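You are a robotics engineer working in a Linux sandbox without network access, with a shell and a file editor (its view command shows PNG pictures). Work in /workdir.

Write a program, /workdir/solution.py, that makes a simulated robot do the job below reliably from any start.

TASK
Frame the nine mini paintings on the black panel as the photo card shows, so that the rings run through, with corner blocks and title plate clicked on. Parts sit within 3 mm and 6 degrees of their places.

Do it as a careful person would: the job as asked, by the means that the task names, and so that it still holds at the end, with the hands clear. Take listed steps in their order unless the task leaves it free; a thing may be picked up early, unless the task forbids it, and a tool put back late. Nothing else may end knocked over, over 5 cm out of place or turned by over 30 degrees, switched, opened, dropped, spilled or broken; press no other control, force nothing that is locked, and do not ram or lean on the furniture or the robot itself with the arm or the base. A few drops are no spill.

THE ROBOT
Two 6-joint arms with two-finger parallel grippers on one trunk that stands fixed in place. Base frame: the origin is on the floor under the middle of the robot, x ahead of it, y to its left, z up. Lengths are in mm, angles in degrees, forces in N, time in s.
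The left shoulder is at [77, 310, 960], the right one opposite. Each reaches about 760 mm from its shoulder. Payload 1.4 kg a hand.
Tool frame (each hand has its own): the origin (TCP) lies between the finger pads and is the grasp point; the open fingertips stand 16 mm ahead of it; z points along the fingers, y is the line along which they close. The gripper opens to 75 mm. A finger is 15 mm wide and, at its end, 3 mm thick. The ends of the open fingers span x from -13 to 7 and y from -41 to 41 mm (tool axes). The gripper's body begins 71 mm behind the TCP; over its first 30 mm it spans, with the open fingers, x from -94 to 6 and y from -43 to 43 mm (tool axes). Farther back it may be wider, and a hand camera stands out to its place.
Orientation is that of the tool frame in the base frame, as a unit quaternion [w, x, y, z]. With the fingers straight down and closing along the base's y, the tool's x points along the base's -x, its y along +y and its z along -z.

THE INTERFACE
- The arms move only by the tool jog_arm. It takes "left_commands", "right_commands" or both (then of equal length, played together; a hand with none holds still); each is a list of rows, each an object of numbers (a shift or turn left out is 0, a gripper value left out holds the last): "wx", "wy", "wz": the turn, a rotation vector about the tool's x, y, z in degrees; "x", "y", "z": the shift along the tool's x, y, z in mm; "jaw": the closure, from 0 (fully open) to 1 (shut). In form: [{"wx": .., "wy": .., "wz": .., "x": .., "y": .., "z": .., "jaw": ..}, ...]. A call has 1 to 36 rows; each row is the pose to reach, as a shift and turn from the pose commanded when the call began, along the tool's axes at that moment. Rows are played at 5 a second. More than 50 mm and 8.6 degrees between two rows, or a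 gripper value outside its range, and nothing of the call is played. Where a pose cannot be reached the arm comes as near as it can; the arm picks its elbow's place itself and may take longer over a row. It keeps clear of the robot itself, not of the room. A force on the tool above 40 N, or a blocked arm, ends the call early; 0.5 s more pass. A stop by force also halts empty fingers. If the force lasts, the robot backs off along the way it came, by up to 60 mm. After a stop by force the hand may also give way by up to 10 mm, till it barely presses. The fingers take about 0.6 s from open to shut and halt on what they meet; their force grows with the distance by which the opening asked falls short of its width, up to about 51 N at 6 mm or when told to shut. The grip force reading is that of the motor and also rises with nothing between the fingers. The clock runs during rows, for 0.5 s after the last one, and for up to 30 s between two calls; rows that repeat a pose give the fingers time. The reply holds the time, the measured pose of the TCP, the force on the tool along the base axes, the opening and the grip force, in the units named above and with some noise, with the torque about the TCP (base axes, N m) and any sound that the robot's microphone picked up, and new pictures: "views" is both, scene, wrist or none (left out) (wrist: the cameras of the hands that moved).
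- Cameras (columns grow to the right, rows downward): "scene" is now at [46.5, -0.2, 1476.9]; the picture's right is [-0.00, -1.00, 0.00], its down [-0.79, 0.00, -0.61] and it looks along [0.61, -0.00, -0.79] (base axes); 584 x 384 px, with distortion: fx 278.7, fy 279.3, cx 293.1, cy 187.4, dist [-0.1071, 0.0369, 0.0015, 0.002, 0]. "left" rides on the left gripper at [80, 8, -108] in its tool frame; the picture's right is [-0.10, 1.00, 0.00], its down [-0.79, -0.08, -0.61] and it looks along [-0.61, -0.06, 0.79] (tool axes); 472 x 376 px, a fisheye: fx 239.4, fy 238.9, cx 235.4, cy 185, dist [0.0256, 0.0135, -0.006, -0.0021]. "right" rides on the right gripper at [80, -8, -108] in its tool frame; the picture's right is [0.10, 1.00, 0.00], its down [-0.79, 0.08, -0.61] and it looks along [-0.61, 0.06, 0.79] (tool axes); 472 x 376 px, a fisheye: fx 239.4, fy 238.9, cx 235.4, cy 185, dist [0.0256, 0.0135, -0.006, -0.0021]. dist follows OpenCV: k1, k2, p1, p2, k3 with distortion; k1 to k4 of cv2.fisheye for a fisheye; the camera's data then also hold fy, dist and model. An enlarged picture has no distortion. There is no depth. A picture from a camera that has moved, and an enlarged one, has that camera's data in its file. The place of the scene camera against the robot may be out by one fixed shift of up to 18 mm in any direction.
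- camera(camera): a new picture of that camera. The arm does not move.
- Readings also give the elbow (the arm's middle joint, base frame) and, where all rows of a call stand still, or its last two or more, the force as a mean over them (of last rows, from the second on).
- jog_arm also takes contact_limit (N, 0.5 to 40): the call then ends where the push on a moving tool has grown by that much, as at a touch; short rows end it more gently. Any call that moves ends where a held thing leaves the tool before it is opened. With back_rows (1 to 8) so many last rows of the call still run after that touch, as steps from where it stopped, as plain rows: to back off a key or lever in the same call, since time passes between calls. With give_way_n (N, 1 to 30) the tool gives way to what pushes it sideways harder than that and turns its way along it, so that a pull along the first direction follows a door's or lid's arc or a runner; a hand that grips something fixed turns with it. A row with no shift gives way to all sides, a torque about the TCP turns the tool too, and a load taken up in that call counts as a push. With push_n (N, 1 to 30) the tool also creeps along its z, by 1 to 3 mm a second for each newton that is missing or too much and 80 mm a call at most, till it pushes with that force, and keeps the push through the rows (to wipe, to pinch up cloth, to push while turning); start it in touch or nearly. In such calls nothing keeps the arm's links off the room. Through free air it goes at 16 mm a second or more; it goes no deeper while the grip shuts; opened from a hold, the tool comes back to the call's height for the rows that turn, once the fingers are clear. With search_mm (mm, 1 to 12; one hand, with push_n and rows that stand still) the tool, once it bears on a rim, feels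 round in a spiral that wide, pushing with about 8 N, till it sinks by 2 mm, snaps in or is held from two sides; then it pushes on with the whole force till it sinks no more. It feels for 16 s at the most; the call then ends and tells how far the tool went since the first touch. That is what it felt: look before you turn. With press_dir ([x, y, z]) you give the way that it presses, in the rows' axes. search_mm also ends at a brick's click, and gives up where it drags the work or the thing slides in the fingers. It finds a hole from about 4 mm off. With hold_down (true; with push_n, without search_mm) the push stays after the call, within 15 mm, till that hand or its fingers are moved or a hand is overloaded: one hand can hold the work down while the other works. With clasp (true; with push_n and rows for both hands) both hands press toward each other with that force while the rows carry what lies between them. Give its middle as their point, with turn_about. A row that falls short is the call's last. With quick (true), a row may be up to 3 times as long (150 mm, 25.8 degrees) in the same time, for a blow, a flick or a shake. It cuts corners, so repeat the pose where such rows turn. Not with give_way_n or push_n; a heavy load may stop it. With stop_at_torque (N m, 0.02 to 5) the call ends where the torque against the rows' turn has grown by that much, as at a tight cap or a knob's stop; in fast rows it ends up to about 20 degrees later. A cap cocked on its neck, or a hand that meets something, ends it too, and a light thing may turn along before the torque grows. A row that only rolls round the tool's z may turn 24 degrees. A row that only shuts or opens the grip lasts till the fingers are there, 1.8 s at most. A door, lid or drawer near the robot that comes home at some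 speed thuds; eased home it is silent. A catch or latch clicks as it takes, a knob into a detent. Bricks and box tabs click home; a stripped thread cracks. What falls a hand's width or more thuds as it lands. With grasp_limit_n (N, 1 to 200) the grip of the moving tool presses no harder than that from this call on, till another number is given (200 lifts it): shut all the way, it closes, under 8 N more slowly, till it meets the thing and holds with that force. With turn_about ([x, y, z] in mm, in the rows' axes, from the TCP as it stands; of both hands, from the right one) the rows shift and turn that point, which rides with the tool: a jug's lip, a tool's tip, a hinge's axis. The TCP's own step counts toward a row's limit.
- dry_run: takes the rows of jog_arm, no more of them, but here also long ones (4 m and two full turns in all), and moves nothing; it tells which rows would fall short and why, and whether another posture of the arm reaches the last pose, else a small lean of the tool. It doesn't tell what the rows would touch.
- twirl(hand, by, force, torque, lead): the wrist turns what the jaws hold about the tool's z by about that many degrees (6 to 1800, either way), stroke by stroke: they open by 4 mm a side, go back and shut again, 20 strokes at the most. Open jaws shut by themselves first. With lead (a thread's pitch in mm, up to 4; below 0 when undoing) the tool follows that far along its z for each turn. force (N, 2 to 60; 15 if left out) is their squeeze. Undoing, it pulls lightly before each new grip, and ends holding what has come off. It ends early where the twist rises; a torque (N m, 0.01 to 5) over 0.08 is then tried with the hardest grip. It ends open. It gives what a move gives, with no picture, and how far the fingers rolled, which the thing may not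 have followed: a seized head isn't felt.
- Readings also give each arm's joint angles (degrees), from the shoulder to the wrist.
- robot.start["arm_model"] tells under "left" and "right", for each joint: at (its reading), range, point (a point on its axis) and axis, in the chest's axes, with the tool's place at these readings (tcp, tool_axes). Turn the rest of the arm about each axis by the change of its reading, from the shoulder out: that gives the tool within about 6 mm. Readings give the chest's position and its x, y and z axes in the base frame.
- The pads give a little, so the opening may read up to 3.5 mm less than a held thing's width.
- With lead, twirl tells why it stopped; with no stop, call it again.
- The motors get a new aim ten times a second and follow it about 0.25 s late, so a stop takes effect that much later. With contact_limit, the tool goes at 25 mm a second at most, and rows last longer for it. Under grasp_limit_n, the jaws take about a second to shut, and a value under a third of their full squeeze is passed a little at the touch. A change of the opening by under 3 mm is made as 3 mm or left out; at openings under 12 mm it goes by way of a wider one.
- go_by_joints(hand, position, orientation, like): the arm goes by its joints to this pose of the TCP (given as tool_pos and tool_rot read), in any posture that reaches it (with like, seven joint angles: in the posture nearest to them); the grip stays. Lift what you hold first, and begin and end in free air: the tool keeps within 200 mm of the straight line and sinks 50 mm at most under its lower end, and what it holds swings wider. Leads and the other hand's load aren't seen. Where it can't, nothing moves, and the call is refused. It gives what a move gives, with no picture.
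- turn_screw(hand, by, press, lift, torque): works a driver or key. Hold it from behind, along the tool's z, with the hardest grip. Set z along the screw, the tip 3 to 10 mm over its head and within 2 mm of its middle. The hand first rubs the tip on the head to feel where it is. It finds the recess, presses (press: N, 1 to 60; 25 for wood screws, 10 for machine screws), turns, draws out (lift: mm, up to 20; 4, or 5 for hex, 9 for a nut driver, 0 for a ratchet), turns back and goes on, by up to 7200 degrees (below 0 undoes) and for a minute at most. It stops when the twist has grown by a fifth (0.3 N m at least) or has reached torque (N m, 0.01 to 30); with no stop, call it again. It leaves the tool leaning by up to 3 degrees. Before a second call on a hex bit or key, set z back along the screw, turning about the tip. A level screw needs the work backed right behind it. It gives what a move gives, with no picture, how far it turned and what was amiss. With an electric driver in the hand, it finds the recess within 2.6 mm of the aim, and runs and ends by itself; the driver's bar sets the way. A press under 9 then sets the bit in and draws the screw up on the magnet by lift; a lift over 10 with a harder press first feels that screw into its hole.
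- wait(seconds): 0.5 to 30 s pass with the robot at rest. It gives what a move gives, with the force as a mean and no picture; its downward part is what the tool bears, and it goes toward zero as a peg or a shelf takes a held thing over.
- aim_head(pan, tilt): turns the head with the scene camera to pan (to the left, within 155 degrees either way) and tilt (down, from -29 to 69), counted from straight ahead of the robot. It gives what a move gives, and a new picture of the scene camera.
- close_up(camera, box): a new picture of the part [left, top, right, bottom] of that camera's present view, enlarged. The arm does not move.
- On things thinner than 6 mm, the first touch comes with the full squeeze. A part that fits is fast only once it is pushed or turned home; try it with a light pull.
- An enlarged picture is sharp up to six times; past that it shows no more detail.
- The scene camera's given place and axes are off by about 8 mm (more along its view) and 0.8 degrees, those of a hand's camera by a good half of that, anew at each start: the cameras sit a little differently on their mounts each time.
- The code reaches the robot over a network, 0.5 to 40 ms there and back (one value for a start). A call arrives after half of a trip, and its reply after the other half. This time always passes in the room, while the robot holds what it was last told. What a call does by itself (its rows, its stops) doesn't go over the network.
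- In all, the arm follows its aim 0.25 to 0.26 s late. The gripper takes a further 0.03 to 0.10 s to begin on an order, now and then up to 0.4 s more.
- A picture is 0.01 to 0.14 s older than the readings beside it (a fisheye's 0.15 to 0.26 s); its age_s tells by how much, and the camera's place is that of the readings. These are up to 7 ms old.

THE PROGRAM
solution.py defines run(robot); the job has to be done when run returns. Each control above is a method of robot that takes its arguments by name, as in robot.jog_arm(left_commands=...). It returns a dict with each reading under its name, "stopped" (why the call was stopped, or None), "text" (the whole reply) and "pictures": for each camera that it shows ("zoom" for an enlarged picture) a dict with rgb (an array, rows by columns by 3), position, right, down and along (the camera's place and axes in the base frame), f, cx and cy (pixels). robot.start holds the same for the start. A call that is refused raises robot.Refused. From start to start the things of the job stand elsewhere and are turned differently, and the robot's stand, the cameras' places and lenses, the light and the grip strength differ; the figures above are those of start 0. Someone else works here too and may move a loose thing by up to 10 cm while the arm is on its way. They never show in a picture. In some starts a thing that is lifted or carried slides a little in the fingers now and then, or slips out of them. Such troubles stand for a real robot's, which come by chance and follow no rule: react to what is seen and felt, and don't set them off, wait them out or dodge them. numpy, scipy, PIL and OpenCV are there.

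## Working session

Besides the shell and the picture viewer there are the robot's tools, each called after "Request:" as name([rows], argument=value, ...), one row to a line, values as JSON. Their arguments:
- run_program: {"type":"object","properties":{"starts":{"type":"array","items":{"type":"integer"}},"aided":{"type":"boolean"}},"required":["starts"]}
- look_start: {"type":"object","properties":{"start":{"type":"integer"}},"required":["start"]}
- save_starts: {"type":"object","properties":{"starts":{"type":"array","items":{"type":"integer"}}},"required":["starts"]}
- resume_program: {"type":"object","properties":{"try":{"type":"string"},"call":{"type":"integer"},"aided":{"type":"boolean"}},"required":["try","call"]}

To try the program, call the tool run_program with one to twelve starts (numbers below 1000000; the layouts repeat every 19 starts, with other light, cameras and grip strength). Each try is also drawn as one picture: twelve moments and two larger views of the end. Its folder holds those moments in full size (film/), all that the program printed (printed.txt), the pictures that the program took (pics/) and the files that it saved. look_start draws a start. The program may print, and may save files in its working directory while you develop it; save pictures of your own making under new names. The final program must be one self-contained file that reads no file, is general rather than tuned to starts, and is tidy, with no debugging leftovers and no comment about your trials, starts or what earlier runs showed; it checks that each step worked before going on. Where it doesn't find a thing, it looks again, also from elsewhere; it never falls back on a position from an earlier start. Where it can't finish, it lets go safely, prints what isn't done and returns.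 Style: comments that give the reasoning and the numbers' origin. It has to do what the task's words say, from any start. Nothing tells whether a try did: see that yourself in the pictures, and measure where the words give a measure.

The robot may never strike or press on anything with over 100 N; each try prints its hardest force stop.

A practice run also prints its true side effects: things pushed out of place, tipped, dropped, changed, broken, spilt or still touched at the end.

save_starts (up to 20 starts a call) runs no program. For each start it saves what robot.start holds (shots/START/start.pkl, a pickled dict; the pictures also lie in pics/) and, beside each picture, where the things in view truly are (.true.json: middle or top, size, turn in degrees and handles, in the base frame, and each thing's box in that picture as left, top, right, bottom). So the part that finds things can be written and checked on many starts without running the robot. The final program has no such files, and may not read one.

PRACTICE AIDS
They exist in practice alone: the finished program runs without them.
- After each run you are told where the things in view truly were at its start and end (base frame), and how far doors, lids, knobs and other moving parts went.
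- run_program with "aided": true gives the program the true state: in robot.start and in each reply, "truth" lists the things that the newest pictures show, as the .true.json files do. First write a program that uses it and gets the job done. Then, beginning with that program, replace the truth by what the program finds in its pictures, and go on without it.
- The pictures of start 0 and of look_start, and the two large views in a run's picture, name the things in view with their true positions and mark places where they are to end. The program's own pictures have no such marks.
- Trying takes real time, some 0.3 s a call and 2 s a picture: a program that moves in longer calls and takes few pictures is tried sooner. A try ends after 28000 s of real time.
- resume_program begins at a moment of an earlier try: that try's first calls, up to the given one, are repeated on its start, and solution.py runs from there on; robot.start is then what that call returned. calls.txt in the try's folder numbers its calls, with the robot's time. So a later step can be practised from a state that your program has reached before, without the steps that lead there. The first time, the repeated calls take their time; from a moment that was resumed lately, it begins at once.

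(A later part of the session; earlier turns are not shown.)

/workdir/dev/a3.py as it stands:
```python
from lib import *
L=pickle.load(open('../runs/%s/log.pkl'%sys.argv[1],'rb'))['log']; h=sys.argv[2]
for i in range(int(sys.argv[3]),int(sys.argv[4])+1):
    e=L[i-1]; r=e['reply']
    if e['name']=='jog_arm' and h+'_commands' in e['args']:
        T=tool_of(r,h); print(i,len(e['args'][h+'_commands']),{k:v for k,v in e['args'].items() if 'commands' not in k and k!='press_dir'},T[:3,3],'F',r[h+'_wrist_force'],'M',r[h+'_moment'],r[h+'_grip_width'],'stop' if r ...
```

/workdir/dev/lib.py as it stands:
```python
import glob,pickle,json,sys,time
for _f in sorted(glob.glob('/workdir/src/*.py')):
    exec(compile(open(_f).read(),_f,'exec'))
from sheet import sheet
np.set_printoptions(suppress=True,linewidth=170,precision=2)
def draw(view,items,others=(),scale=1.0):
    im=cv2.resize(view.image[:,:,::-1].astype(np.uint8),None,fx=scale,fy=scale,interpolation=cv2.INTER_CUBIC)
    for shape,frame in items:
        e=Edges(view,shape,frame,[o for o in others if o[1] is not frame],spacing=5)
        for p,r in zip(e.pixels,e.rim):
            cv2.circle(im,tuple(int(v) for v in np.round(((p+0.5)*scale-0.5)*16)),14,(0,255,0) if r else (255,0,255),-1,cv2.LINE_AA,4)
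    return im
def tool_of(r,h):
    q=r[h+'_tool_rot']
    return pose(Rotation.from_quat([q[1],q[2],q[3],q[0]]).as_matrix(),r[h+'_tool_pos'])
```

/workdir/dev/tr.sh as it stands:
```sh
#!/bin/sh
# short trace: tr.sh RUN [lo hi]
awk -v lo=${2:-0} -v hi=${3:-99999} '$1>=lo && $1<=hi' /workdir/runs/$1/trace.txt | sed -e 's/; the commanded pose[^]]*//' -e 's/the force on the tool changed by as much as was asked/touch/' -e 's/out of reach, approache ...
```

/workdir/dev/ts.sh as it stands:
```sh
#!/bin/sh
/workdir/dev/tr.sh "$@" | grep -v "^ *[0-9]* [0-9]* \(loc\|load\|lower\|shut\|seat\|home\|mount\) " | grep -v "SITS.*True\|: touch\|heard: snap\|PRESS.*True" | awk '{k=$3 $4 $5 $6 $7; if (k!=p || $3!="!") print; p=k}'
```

Request:
run_program(starts=[39,47,50,52])

```text
start 39: the program ran to its end; ended at 858 s after 758 calls; force stops 0; side effects: none; picture: runs/016_start39/film.png
truly, at the start (base frame, mm): backing panel middle [550.0, 114.0, 754.0], turned -93.0 degrees; mini painting middle [481.0, 305.0, 757.0], turned 174.0 degrees; mini painting middle [640.0, 319.0, 757.0], turned -26.0 degrees; mini painting middle [504.0, 481.0, 757.0], turned -95.0 degrees; mini painting middle [573.0, 618.0, 748.0], turned -72.0 degrees; mini painting middle [418.0, 514.0, 757.0], turned 25.0 degrees; mini painting middle [668.0, 463.0, 754.0], turned -62.0 degrees; mini painting middle [342.0, 379.0, 755.0], turned -43.0 degrees; mini painting middle [342.0, 171.0, 748.0], turned -114.0 degrees; mini painting middle [491.0, 398.0, 757.0], turned 9.0 degrees; frame rail middle [545.0, -48.0, 750.0], turned 4.0 degrees; frame rail middle [514.0, -124.0, 762.0], turned -1.0 degrees; frame rail middle [439.0, -186.0, 762.0], turned -178.0 degrees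; frame rail middle [509.0, -240.0, 762.0], turned 2.0 degrees; corner block middle [350.0, -413.0, 757.0], turned -97.0 degrees; corner block middle [673.0, -280.0, 757.0], turned -172.0 degrees
truly, at the end (base frame, mm): backing panel middle [422.0, 116.0, 754.0], turned -92.0 degrees; mini painting middle [504.0, 178.0, 768.0], turned -92.0 degrees; mini painting middle [502.0, 113.0, 768.0], turned -92.0 degrees; mini painting middle [501.0, 50.0, 768.0], turned -92.0 degrees; mini painting middle [440.0, 179.0, 768.0], turned -92.0 degrees; mini painting middle [438.0, 115.0, 768.0], turned -92.0 degrees; mini painting middle [436.0, 51.0, 768.0], turned -92.0 degrees; mini painting middle [376.0, 181.0, 768.0], turned -91.0 degrees; mini painting middle [374.0, 117.0, 768.0], turned -91.0 degrees; mini painting middle [372.0, 53.0, 768.0], turned -92.0 degrees; frame rail middle [549.0, 112.0, 765.0], turned 88.0 degrees; frame rail middle [435.0, 5.0, 765.0], turned -2.0 degrees; frame rail middle [442.0, 226.0, 765.0], turned -2.0 degrees; frame rail middle [327.0, 118.0, 765.0], turned 88.0 degrees; corner block middle [324.0, 8.0, 770.0], turned 178.0 degrees; corner block middle [552.0, 223.0, 770.0], turned -91.0 degrees
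Looking again: the fingers came down on something
Done: all parts are in place.

start 47: the program ran to its end; ended at 1316 s after 1043 calls; force stops 0; side effects: none; picture: runs/016_start47/film.png
truly, at the start (base frame, mm): backing panel middle [563.0, -168.0, 754.0], turned -87.0 degrees; mini painting middle [684.0, 359.0, 748.0], turned -54.0 degrees; mini painting middle [332.0, 70.0, 754.0], turned -5.0 degrees; mini painting middle [573.0, 132.0, 757.0], turned -152.0 degrees; mini painting middle [384.0, 336.0, 748.0], turned -47.0 degrees; mini painting middle [517.0, 8.0, 754.0], turned 175.0 degrees; mini painting middle [354.0, 216.0, 757.0], turned 114.0 degrees; mini painting middle [350.0, -174.0, 748.0], turned -120.0 degrees; mini painting middle [490.0, 273.0, 757.0], turned -67.0 degrees; mini painting middle [485.0, 175.0, 757.0], turned -130.0 degrees; frame rail middle [330.0, -516.0, 762.0], turned -92.0 degrees; frame rail middle [726.0, -566.0, 753.0], turned -84.0 degrees; frame rail middle [523.0, -450.0, 762.0], turned -3.0 degrees; frame rail middle [520.0, -500.0, 762.0], turned -3.0 degrees; corner block middle [543.0, -356.0, 766.0], turned -109.0 degrees; corner block middle [373.0, -364.0, 766.0], turned -87.0 degrees
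truly, at the end (base frame, mm): backing panel middle [428.0, -169.0, 754.0], turned -87.0 degrees; mini painting middle [506.0, -101.0, 768.0], turned -87.0 degrees; mini painting middle [508.0, -166.0, 768.0], turned -88.0 degrees; mini painting middle [512.0, -230.0, 768.0], turned -87.0 degrees; mini painting middle [442.0, -105.0, 768.0], turned -87.0 degrees; mini painting middle [445.0, -168.0, 768.0], turned -88.0 degrees; mini painting middle [448.0, -233.0, 768.0], turned -88.0 degrees; mini painting middle [378.0, -107.0, 768.0], turned -87.0 degrees; mini painting middle [381.0, -171.0, 768.0], turned -88.0 degrees; mini painting middle [384.0, -236.0, 768.0], turned -88.0 degrees; frame rail middle [555.0, -164.0, 765.0], turned 93.0 degrees; frame rail middle [439.0, -58.0, 765.0], turned 2.0 degrees; frame rail middle [334.0, -174.0, 765.0], turned -87.0 degrees; frame rail middle [449.0, -279.0, 765.0], turned 3.0 degrees; corner block middle [560.0, -275.0, 770.0], turned 93.0 degrees; corner block middle [329.0, -63.0, 770.0], turned 3.0 degrees
Looking again: the title plate is not on its seat
Looking again: stopped in row 4 (left hand): the held thing left the tool; the commanded pose is now the measured one
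Looking again: the fingers did not close on the part
Looking again: the fingers came down on something
Looking again: the hand does not get to its place
Looking again: the corner block is not on its seat
Looking again: the corner block does not go onto its seat
Not done: 1 x title plate not in place

start 50: the program ran to its end; ended at 1004 s after 813 calls; force stops 0; side effects: none; picture: runs/016_start50/film.png
truly, at the start (base frame, mm): backing panel middle [508.0, 44.0, 754.0], turned -84.0 degrees; mini painting middle [548.0, 535.0, 748.0], turned 82.0 degrees; mini painting middle [464.0, 246.0, 757.0], turned 13.0 degrees; mini painting middle [658.0, 441.0, 754.0], turned 31.0 degrees; mini painting middle [763.0, 280.0, 748.0], turned 155.0 degrees; mini painting middle [372.0, 495.0, 754.0], turned 30.0 degrees; mini painting middle [488.0, 420.0, 757.0], turned 101.0 degrees; mini painting middle [584.0, 306.0, 757.0], turned 120.0 degrees; mini painting middle [333.0, 344.0, 757.0], turned 119.0 degrees; mini painting middle [499.0, 335.0, 757.0], turned -115.0 degrees; frame rail middle [533.0, -160.0, 762.0], turned 0.0 degrees; frame rail middle [533.0, -210.0, 762.0], turned 0.0 degrees; frame rail middle [533.0, -260.0, 762.0], turned 0.0 degrees; frame rail middle [533.0, -310.0, 762.0], turned 0.0 degrees; corner block middle [318.0, -357.0, 757.0], turned -79.0 degrees; corner block middle [454.0, -472.0, 757.0], turned -57.0 degrees
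truly, at the end (base frame, mm): backing panel middle [433.0, 44.0, 754.0], turned -83.0 degrees; mini painting middle [505.0, 117.0, 768.0], turned -84.0 degrees; mini painting middle [512.0, 54.0, 768.0], turned -83.0 degrees; mini painting middle [519.0, -10.0, 768.0], turned -84.0 degrees; mini painting middle [441.0, 109.0, 768.0], turned -84.0 degrees; mini painting middle [449.0, 46.0, 768.0], turned -83.0 degrees; mini painting middle [456.0, -18.0, 768.0], turned -84.0 degrees; mini painting middle [377.0, 102.0, 768.0], turned -84.0 degrees; mini painting middle [385.0, 38.0, 768.0], turned -84.0 degrees; mini painting middle [393.0, -25.0, 768.0], turned -83.0 degrees; frame rail middle [461.0, -64.0, 765.0], turned 7.0 degrees; frame rail middle [559.0, 59.0, 765.0], turned -83.0 degrees; frame rail middle [436.0, 156.0, 765.0], turned 7.0 degrees; frame rail middle [338.0, 33.0, 765.0], turned 97.0 degrees; corner block middle [351.0, -77.0, 770.0], turned 97.0 degrees; corner block middle [572.0, -51.0, 770.0], turned 6.0 degrees
Looking again: the corner block does not go onto its seat
Looking again: the painting 1 is not where it was
Done: all parts are in place.

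start 52: the program ran to its end; ended at 876 s after 733 calls; force stops 0; side effects: none; picture: runs/016_start52/film.png
truly, at the start (base frame, mm): backing panel middle [518.0, -10.0, 754.0], turned -90.0 degrees; mini painting middle [727.0, 261.0, 748.0], turned -62.0 degrees; mini painting middle [313.0, 372.0, 757.0], turned -64.0 degrees; mini painting middle [307.0, 474.0, 748.0], turned 8.0 degrees; mini painting middle [547.0, 160.0, 755.0], turned 92.0 degrees; mini painting middle [295.0, 41.0, 748.0], turned -98.0 degrees; mini painting middle [359.0, 179.0, 757.0], turned -155.0 degrees; mini painting middle [536.0, 503.0, 748.0], turned 120.0 degrees; mini painting middle [420.0, 497.0, 748.0], turned 79.0 degrees; mini painting middle [451.0, 241.0, 757.0], turned 48.0 degrees; frame rail middle [291.0, -112.0, 758.0], turned -84.0 degrees; frame rail middle [452.0, -167.0, 753.0], turned 0.0 degrees; frame rail middle [483.0, -310.0, 762.0], turned 0.0 degrees; frame rail middle [483.0, -360.0, 762.0], turned 0.0 degrees; corner block middle [304.0, -487.0, 757.0], turned -61.0 degrees; corner block middle [656.0, -184.0, 757.0], turned 142.0 degrees
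truly, at the end (base frame, mm): backing panel middle [385.0, -11.0, 754.0], turned -91.0 degrees; mini painting middle [466.0, 51.0, 768.0], turned -91.0 degrees; mini painting middle [466.0, -12.0, 768.0], turned -90.0 degrees; mini painting middle [464.0, -77.0, 768.0], turned -91.0 degrees; mini painting middle [402.0, 52.0, 768.0], turned -91.0 degrees; mini painting middle [401.0, -11.0, 768.0], turned -91.0 degrees; mini painting middle [400.0, -76.0, 768.0], turned -91.0 degrees; mini painting middle [338.0, 54.0, 768.0], turned -91.0 degrees; mini painting middle [337.0, -10.0, 768.0], turned -91.0 degrees; mini painting middle [337.0, -75.0, 768.0], turned -91.0 degrees; frame rail middle [400.0, -123.0, 765.0], turned 179.0 degrees; frame rail middle [403.0, 100.0, 765.0], turned -1.0 degrees; frame rail middle [512.0, -13.0, 765.0], turned 90.0 degrees; frame rail middle [290.0, -10.0, 765.0], turned 89.0 degrees; corner block middle [289.0, -121.0, 770.0], turned 89.0 degrees; corner block middle [514.0, 98.0, 770.0], turned -91.0 degrees
Looking again: the painting 1 is not where it was
Looking again: the painting 1 is not where it was
Done: all parts are in place.
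```

```bash
cd /workdir; dev/ts.sh 016_start47
```

```text
 11 7 holes -0.22
 11 7 holes -0.25
 11 7 holes -0.21
 11 7 survey 18 panel [ 585.1 -174. 747.9] -87.3 edge [ 305.1 -171.5 736.3]
 36 43 STEP rail [ 525.8 -456.6 745.3] right cost 1.4 lean 0 seat 2 [ -0. -111. 0.]
 58 82 ! ['the right tool went since the first touch: [1.3, 0.8, -0.7]']
 71 92 STEP rail [ 523.2 -506.6 745.3] right cost 1.8 lean 10 seat 3 [111. -0. 0.]
 95 118 STEP corner block [ 352.1 -686.4 736.3] right cost 0.1 lean 0 seat 3 [ 111. -111. 0.]
 134 160 STEP title plate [ 500.6 -661.9 736.2] right cost 3.1 lean -15 seat 0 [ 0. -145. 0.]
 177 212 PRESS title plate False
 177 212 REVISIT title plate 0
 180 220 TROUBLE the title plate is not on its seat
 180 220 SITS title plate None s0.22 n194/3 0.09[ 0.2 -0.1 2.3 -0.2 0.1 0.1] 0.09[ 0.3 -0.2 1.7 0.1 0.2 0.1] 0.22[ 1.5 0.1 6.3 -0. 1.1 0.1]
 187 223 survey 17 panel [ 587.4 -173.7 747.9] -87.2 edge [ 305.1 -171.5 736.3]
 187 223 STEP painting 7 [ 354.9 -179.4 736.2] right cost 1.3 lean 5 seat 6 [-64. -64. 7.5]
 217 256 SLIDE right [ 587.2 -172.9 747.9] to [ 447.1 -171.7 747.9]
 246 292 survey 17 panel [ 449.8 -174.7 747.9] -87.8 edge [ 305.1 -171.5 736.3]
 246 292 STEP painting 2 [342.9 64.8 742.7] right cost 1.5 lean -5 seat 1 [ 0. 64. 7.5]
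 270 321 STEP painting 5 [525.1 3.1 741. ] right cost 2.9 lean 10 seat 4 [0. 0. 7.5]
 297 352 STEP painting 4 [392.4 330.7 736.3] left cost 5.2 lean 25 seat 3 [-64. 0. 7.5]
 328 391 STEP painting 8 [498.1 267. 745.2] left cost 5.5 lean 30 seat 7 [ 0. -64. 7.5]
 355 420 STEP painting 9 [492.3 168.9 745.3] left cost 5.8 lean 0 seat None [400. 85. 745.3]
 372 443 STEP painting 9 [400. 85. 745.3] right cost 1.2 lean 0 seat 8 [ 64. -64. 7.5]
 397 484 STEP painting 6 [361.5 210.8 745.2] left cost 5.8 lean 0 seat None [400. 85. 745.3]
 410 503 ! ['stopped in row 4 (left hand): the held thing left the tool]
 410 503 TROUBLE stopped in row 4 (left hand): the held thing left the tool
 418 509 survey 17 panel [ 449.9 -174.7 747.9] -87.8 edge [ 305.1 -171.5 736.3]
 418 509 STEP painting 6 [367.7 205.5 745.3] left cost 6.5 lean 0 seat None [400. 85. 745.3]
 435 532 STEP painting 6 [400. 85. 745.3] right cost 1.2 lean 0 seat 5 [64. 0. 7.5]
 460 570 STEP painting 1 [693.2 351.1 736.2] left cost 10.4 lean 45 seat None [435. 50. 745.3]
 479 599 STEP painting 1 [435. 50. 745.3] right cost 1.8 lean 10 seat 0 [-64. 64. 7.5]
 504 630 STEP painting 3 [580.3 125.1 745.2] left cost 7.2 lean 25 seat None [400. 85. 745.3]
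 523 660 STEP painting 3 [400. 85. 745.3] right cost 1.2 lean 0 seat 2 [64. 64. 7.5]
 548 701 STEP rail [ 323. -528. 747.6] right cost 15.2 lean 0 seat None [ 534.5 -471.8 752.6]
 570 729 TROUBLE the fingers did not close on the part
 577 732 survey 17 panel [ 449.9 -174.7 747.9] -87.8 edge [ 305.1 -171.5 736.3]
 577 732 STEP rail [ 327.2 -523.9 749.2] right cost 15.9 lean 0 seat None [ 534.5 -471.8 752.6]
 592 754 TROUBLE the fingers came down on something
 599 756 holes -0.20
 599 756 survey 17 panel [ 449.9 -174.7 747.9] -87.8 edge [ 305.1 -171.5 736.3]
 599 756 STEP rail [ 337.6 -521.5 745.3] right cost 2.1 lean 0 seat 0 [ 0. 111. 0.]
 602 762 holes -0.19
 614 770 TROUBLE the hand does not get to its place
 621 772 survey 17 panel [ 449.9 -174.7 747.9] -87.8 edge [ 305.1 -171.5 736.3]
 621 772 STEP rail [ 339.6 -521.2 746. ] right cost 2.7 lean 0 seat 0 [ 0. 111. 0.]
 645 802 STEP corner block [ 546.9 -362.5 745.3] right cost 0.1 lean 0 seat 0 [111. 111. 0.]
 684 842 STEP rail [ 729.1 -574.6 736.3] right cost 10.5 lean 0 seat None (array([-60., -0., -0.]), 10.0)
 703 866 holes -0.25
 703 866 survey 17 panel [ 449.9 -174.7 747.9] -87.8 edge [ 305.1 -171.5 736.3]
 703 866 STEP rail [ 705. -566.6 736.3] right cost 13.3 lean 45 seat None [ 435. -510. 745.3]
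 723 894 STEP rail [ 435. -510. 745.3] right cost 1.4 lean 0 seat 1 [-111. 0. 0.]
 755 941 ! ['the right tool went since the first touch: [-0.1, 2.1, -0.8]']
 775 975 STEP corner block [ 377. -369.7 745.2] right cost 0.1 lean 0 seat 2 [-111. -111. 0.]
 811 1012 STEP corner block [ 690.3 -393.8 736.3] right cost 8.5 lean 40 seat None [ 435. -510. 745.3]
 829 1036 STEP corner block [ 435. -510. 745.3] right cost 0.9 lean -15 seat 1 [-111. 111. 0.]
 856 1066 TROUBLE the corner block is not on its seat
 856 1066 SITS corner block None s0.06 n103/3 0.06[-0.1 0.1 1.2 -0.2 -0.3 -0.5] 0.06[ 0.2 -0.1 2.9 0.2 0.4 0.3] 0.06[ 0. -0.3 5. 0.8 0. 0.8]
 863 1070 survey 17 panel [ 449.9 -174.7 747.9] -87.8 edge [ 305.1 -171.5 736.3]
 863 1070 STEP corner block [568.5 -7.5 749.4] right cost 19.3 lean 120 seat None [435. 32.7 758.4]
 881 1099 STEP corner block [435. 32.7 758.4] left cost 10.6 lean -40 seat None [435. 50. 745.3]
 899 1133 STEP corner block [435. 50. 745.3] right cost 2.9 lean 20 seat 1 [-111. 111. 0.]
 929 1184 ! ['the right tool went since the first touch: [0.4, -0.1, 0.0]']
 968 1245 TROUBLE the corner block does not go onto its seat
 983 1262 survey 17 panel [ 450. -174.7 747.9] -87.8 edge [ 305.1 -171.5 736.3]
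 983 1262 STEP corner block [ 440.4 -540.4 745.3] right cost 5.6 lean -15 seat 1 [-111. 111. 0.]
1029 1310 survey 17 panel [ 450.1 -174.7 747.9] -87.8 edge [ 305.1 -171.5 736.3]
1036 1313 survey 17 panel [ 449.9 -173.2 747.9] -87.9 edge [ 305.1 -171.5 736.3]
1043 1316 survey 17 panel [ 449.6 -176.2 747.9] -87.8 edge [ 305.1 -171.5 736.3]
1043 1316 END
```

View /workdir/runs/016_start47/film.png

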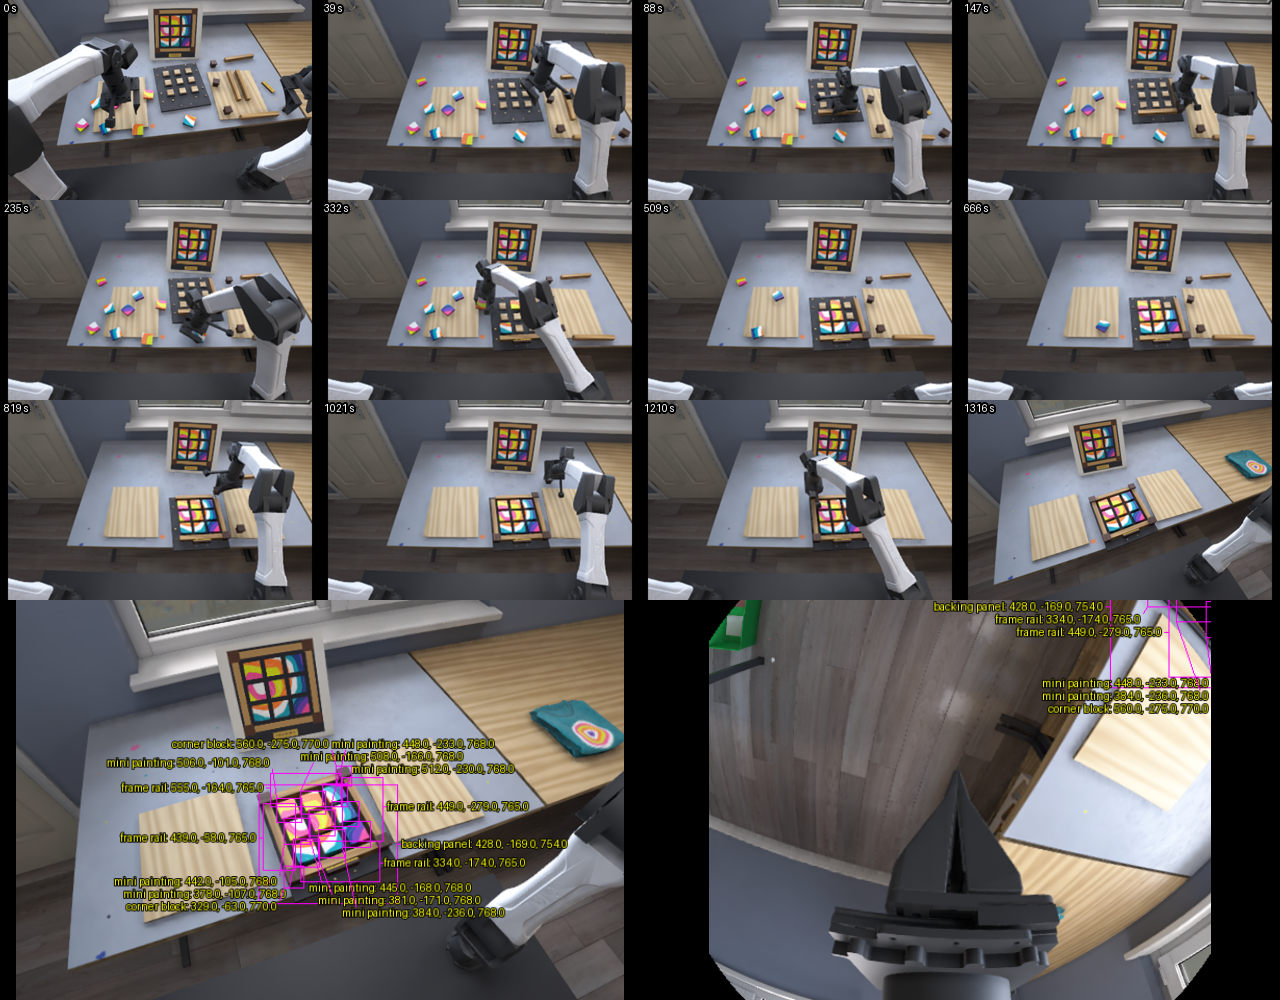

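```bash
cd /workdir; W=160 dev/tr.sh 016_start47 134 181 | grep -v "load s.*\[ *-*0\. .*0\. *\] w"; cd dev; python3 a3.py 016_start47 right 158 178; cd ../runs/016_start47/ov; ls | awk -F_ '$1>=150 && $1<=187' | tr '\n' ' '
```

```text
 134 160 PRESS corner block True
 134 160 STEP title plate [ 500.6 -661.9 736.2] right cost 3.1 lean -15 seat 0 [ 0. -145. 0.]
 137 167 loc titl s0.83 n281/4 arm [ 0.7 1. 2.5 0.1 -0.2 0. ] thing [-0.9 -2.4 -0.2 0. 0.1 -0.1]
 140 169 loc titl s0.79 n293/1 arm [ 0.4 0.4 0.2 0.1 -0.2 0. ] thing [-0.9 -1.4 -0. -0. 0.1 0.1]
 143 171 loc titl s0.80 n290/1 arm [ 0.1 0. 0.2 -0. -0.1 0. ] thing [-0.2 -0.2 -0.1 0. 0.1 -0.1]
 144 173 lower short 2.7 F [-3.5 3.1 4. ]
 145 175 shut 22 21.5
 148 177 load s0.74 n209/1 [-0.8 0.3 1.5 0. 0.5 -0. ] w 21.5
 152 187 load s0.73 n149/2 [ 0.2 -0.3 -0.5 0.1 1.3 -0.1] w 21.5
 152 187 loc panel s0.75 n425/4 arm [ 1.3 0.1 -0.4 0.1 -0. -0.1] thing [-0.2 -0. 0. -0. -0. 0. ]
 152 187 seat [-0. 0.8 43.5 -0.2 -1. -0.2] zmax 44.0
 155 190 loc panel s0.75 n406/1 arm [ 0.4 0. 0.1 0.1 -0. 0.1] thing [-0.1 -0. -0. -0. 0. -0. ]
 155 190 seat [ 0.5 -1.2 10.2 -0.2 -0.5 0.3] zmax 10.4
 158 192 loc panel s0.75 n407/1 arm [ 0.1 -0.1 -0.1 0. -0. -0. ] thing [-0.1 0.1 0. -0. 0. 0. ]
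 158 192 seat [ 0.4 -0.6 9.8 -0.2 -0.1 -0. ] zmax 9.8
 159 194 lower short 1.8 F [-1.6 0.7 2.6]
 161 194 loc panel s0.77 n378/1 arm [ 0.1 -0. 0.4 -0. -0. -0. ] thing [-0. 0. -0. 0. -0. 0.]
 161 194 seat [-0. 0.3 1.1 -0. -0.1 -0.1] zmax 1.2
 165 198 loc panel s0.78 n400/1 arm [ 0.1 -0.3 -0.5 0. 0.1 0. ] thing [-0. 0.1 0. -0. -0. -0. ]
 165 198 SITS title plate True s0.78 n178/3 0.78[ 0.5 0.1 -0.3 -0.3 -3.3 -0.3] 0.75[ 0.4 -0.2 0.9 -2. -0.9 -0.3] 0.73[ 0.4 -0.1 3.2 0.6 -0.4 -0.3]
 168 202 loc panel s0.68 n526/4 arm [ 0.3 -1.6 0.6 -0.5 0. 0.1] thing [-0. 0.2 -0. 0. -0. -0.1]
 177 212 loc panel s0.72 n391/1 arm [-1.7 -0.6 0.2 -0.3 0.2 0.1] thing [ 0.3 0.1 -0. 0. -0. -0. ]
 177 212 SITS title plate True s0.36 n168/3 0.36[-1.2 -0.4 -3.6 -0. -1. 0. ] 0.32[-1. -0.1 -2.8 -0.2 -1.1 0.1] 0.24[-0.5 0.4 -1.3 -0.8 -1.1 0.4]
 177 212 PRESS title plate False
 177 212 REVISIT title plate 0
 180 220 loc panel s0.76 n555/1 arm [-1.4 0.8 -0. -0.4 -0.3 0.1] thing [ 0.3 -0.2 0. 0. 0. 0. ]
 180 220 TROUBLE the title plate is not on its seat
 180 220 SITS title plate None s0.22 n194/3 0.09[ 0.2 -0.1 2.3 -0.2 0.1 0.1] 0.09[ 0.3 -0.2 1.7 0.1 0.2 0.1] 0.22[ 1.5 0.1 6.3 -0. 1.1 0.1]
159 4 {'contact_limit': 8} [ 434.3 -172.3  775.2] F [-1.6, 0.7, 2.6] M [-0.05, -0.01, 0.03] 21.5  
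162 3 {} [ 434.4 -172.1  775.1] F [-0.7, -1.1, 0.2] M [0.0, 0.0, -0.02] 28.5  
163 4 {} [ 434.4 -172.   794.9] F [-1.0, -0.3, -0.6] M [0.02, -0.04, 0.02] 28.5  
166 10 {} [ 436.8 -177.5  795.9] F [-1.2, -0.2, 0.2] M [-0.02, 0.02, -0.01] 0.0  
169 1 {} [ 437.5 -176.3  786.3] F [0.3, 0.6, 4.8] M [-0.08, 0.0, -0.01] 0.0  
170 8 {'push_n': 26} [ 450.6 -173.6  767.5] F [-2.7, -0.3, 25.6] M [-0.02, -0.32, -0.2] 0.0  
171 1 {} [ 450.5 -173.5  771.9] F [2.8, 0.4, -0.4] M [0.0, -0.02, -0.06] 0.0  
172 1 {} [ 433.3 -176.7  786.5] F [0.5, -0.1, 3.3] M [-0.04, -0.07, -0.02] 0.0  
173 8 {'push_n': 30} [ 414.4 -179.2  754.9] F [-2.5, -0.5, 20.6] M [-0.03, 0.02, 0.04] 0.0  
174 1 {} [ 415.6 -179.   760.7] F [-2.3, 0.4, -0.2] M [0.02, -0.02, -0.04] 0.0  
175 4 {} [ 441.5 -175.1  810.5] F [1.8, 0.2, -0.8] M [0.0, 0.02, -0.02] 50.0  
178 29 {} [ 436.7 -168.9  809. ] F [-0.6, -0.2, 0.7] M [-0.01, 0.03, 0.05] 37.0  
0152_holdtitl.jpg 0152_panel.jpg 0155_holdtitl.jpg 0155_panel.jpg 0158_holdtitl.jpg 0158_panel.jpg 0161_holdtitl.jpg 0161_panel.jpg 0165_insptitl.jpg 0165_panel.jpg 0168_panel.jpg 0177_insptitl.jpg 0177_panel.jpg 0180_insptitl.jpg 0180_panel.jpg 0187_survey.jpg 
```

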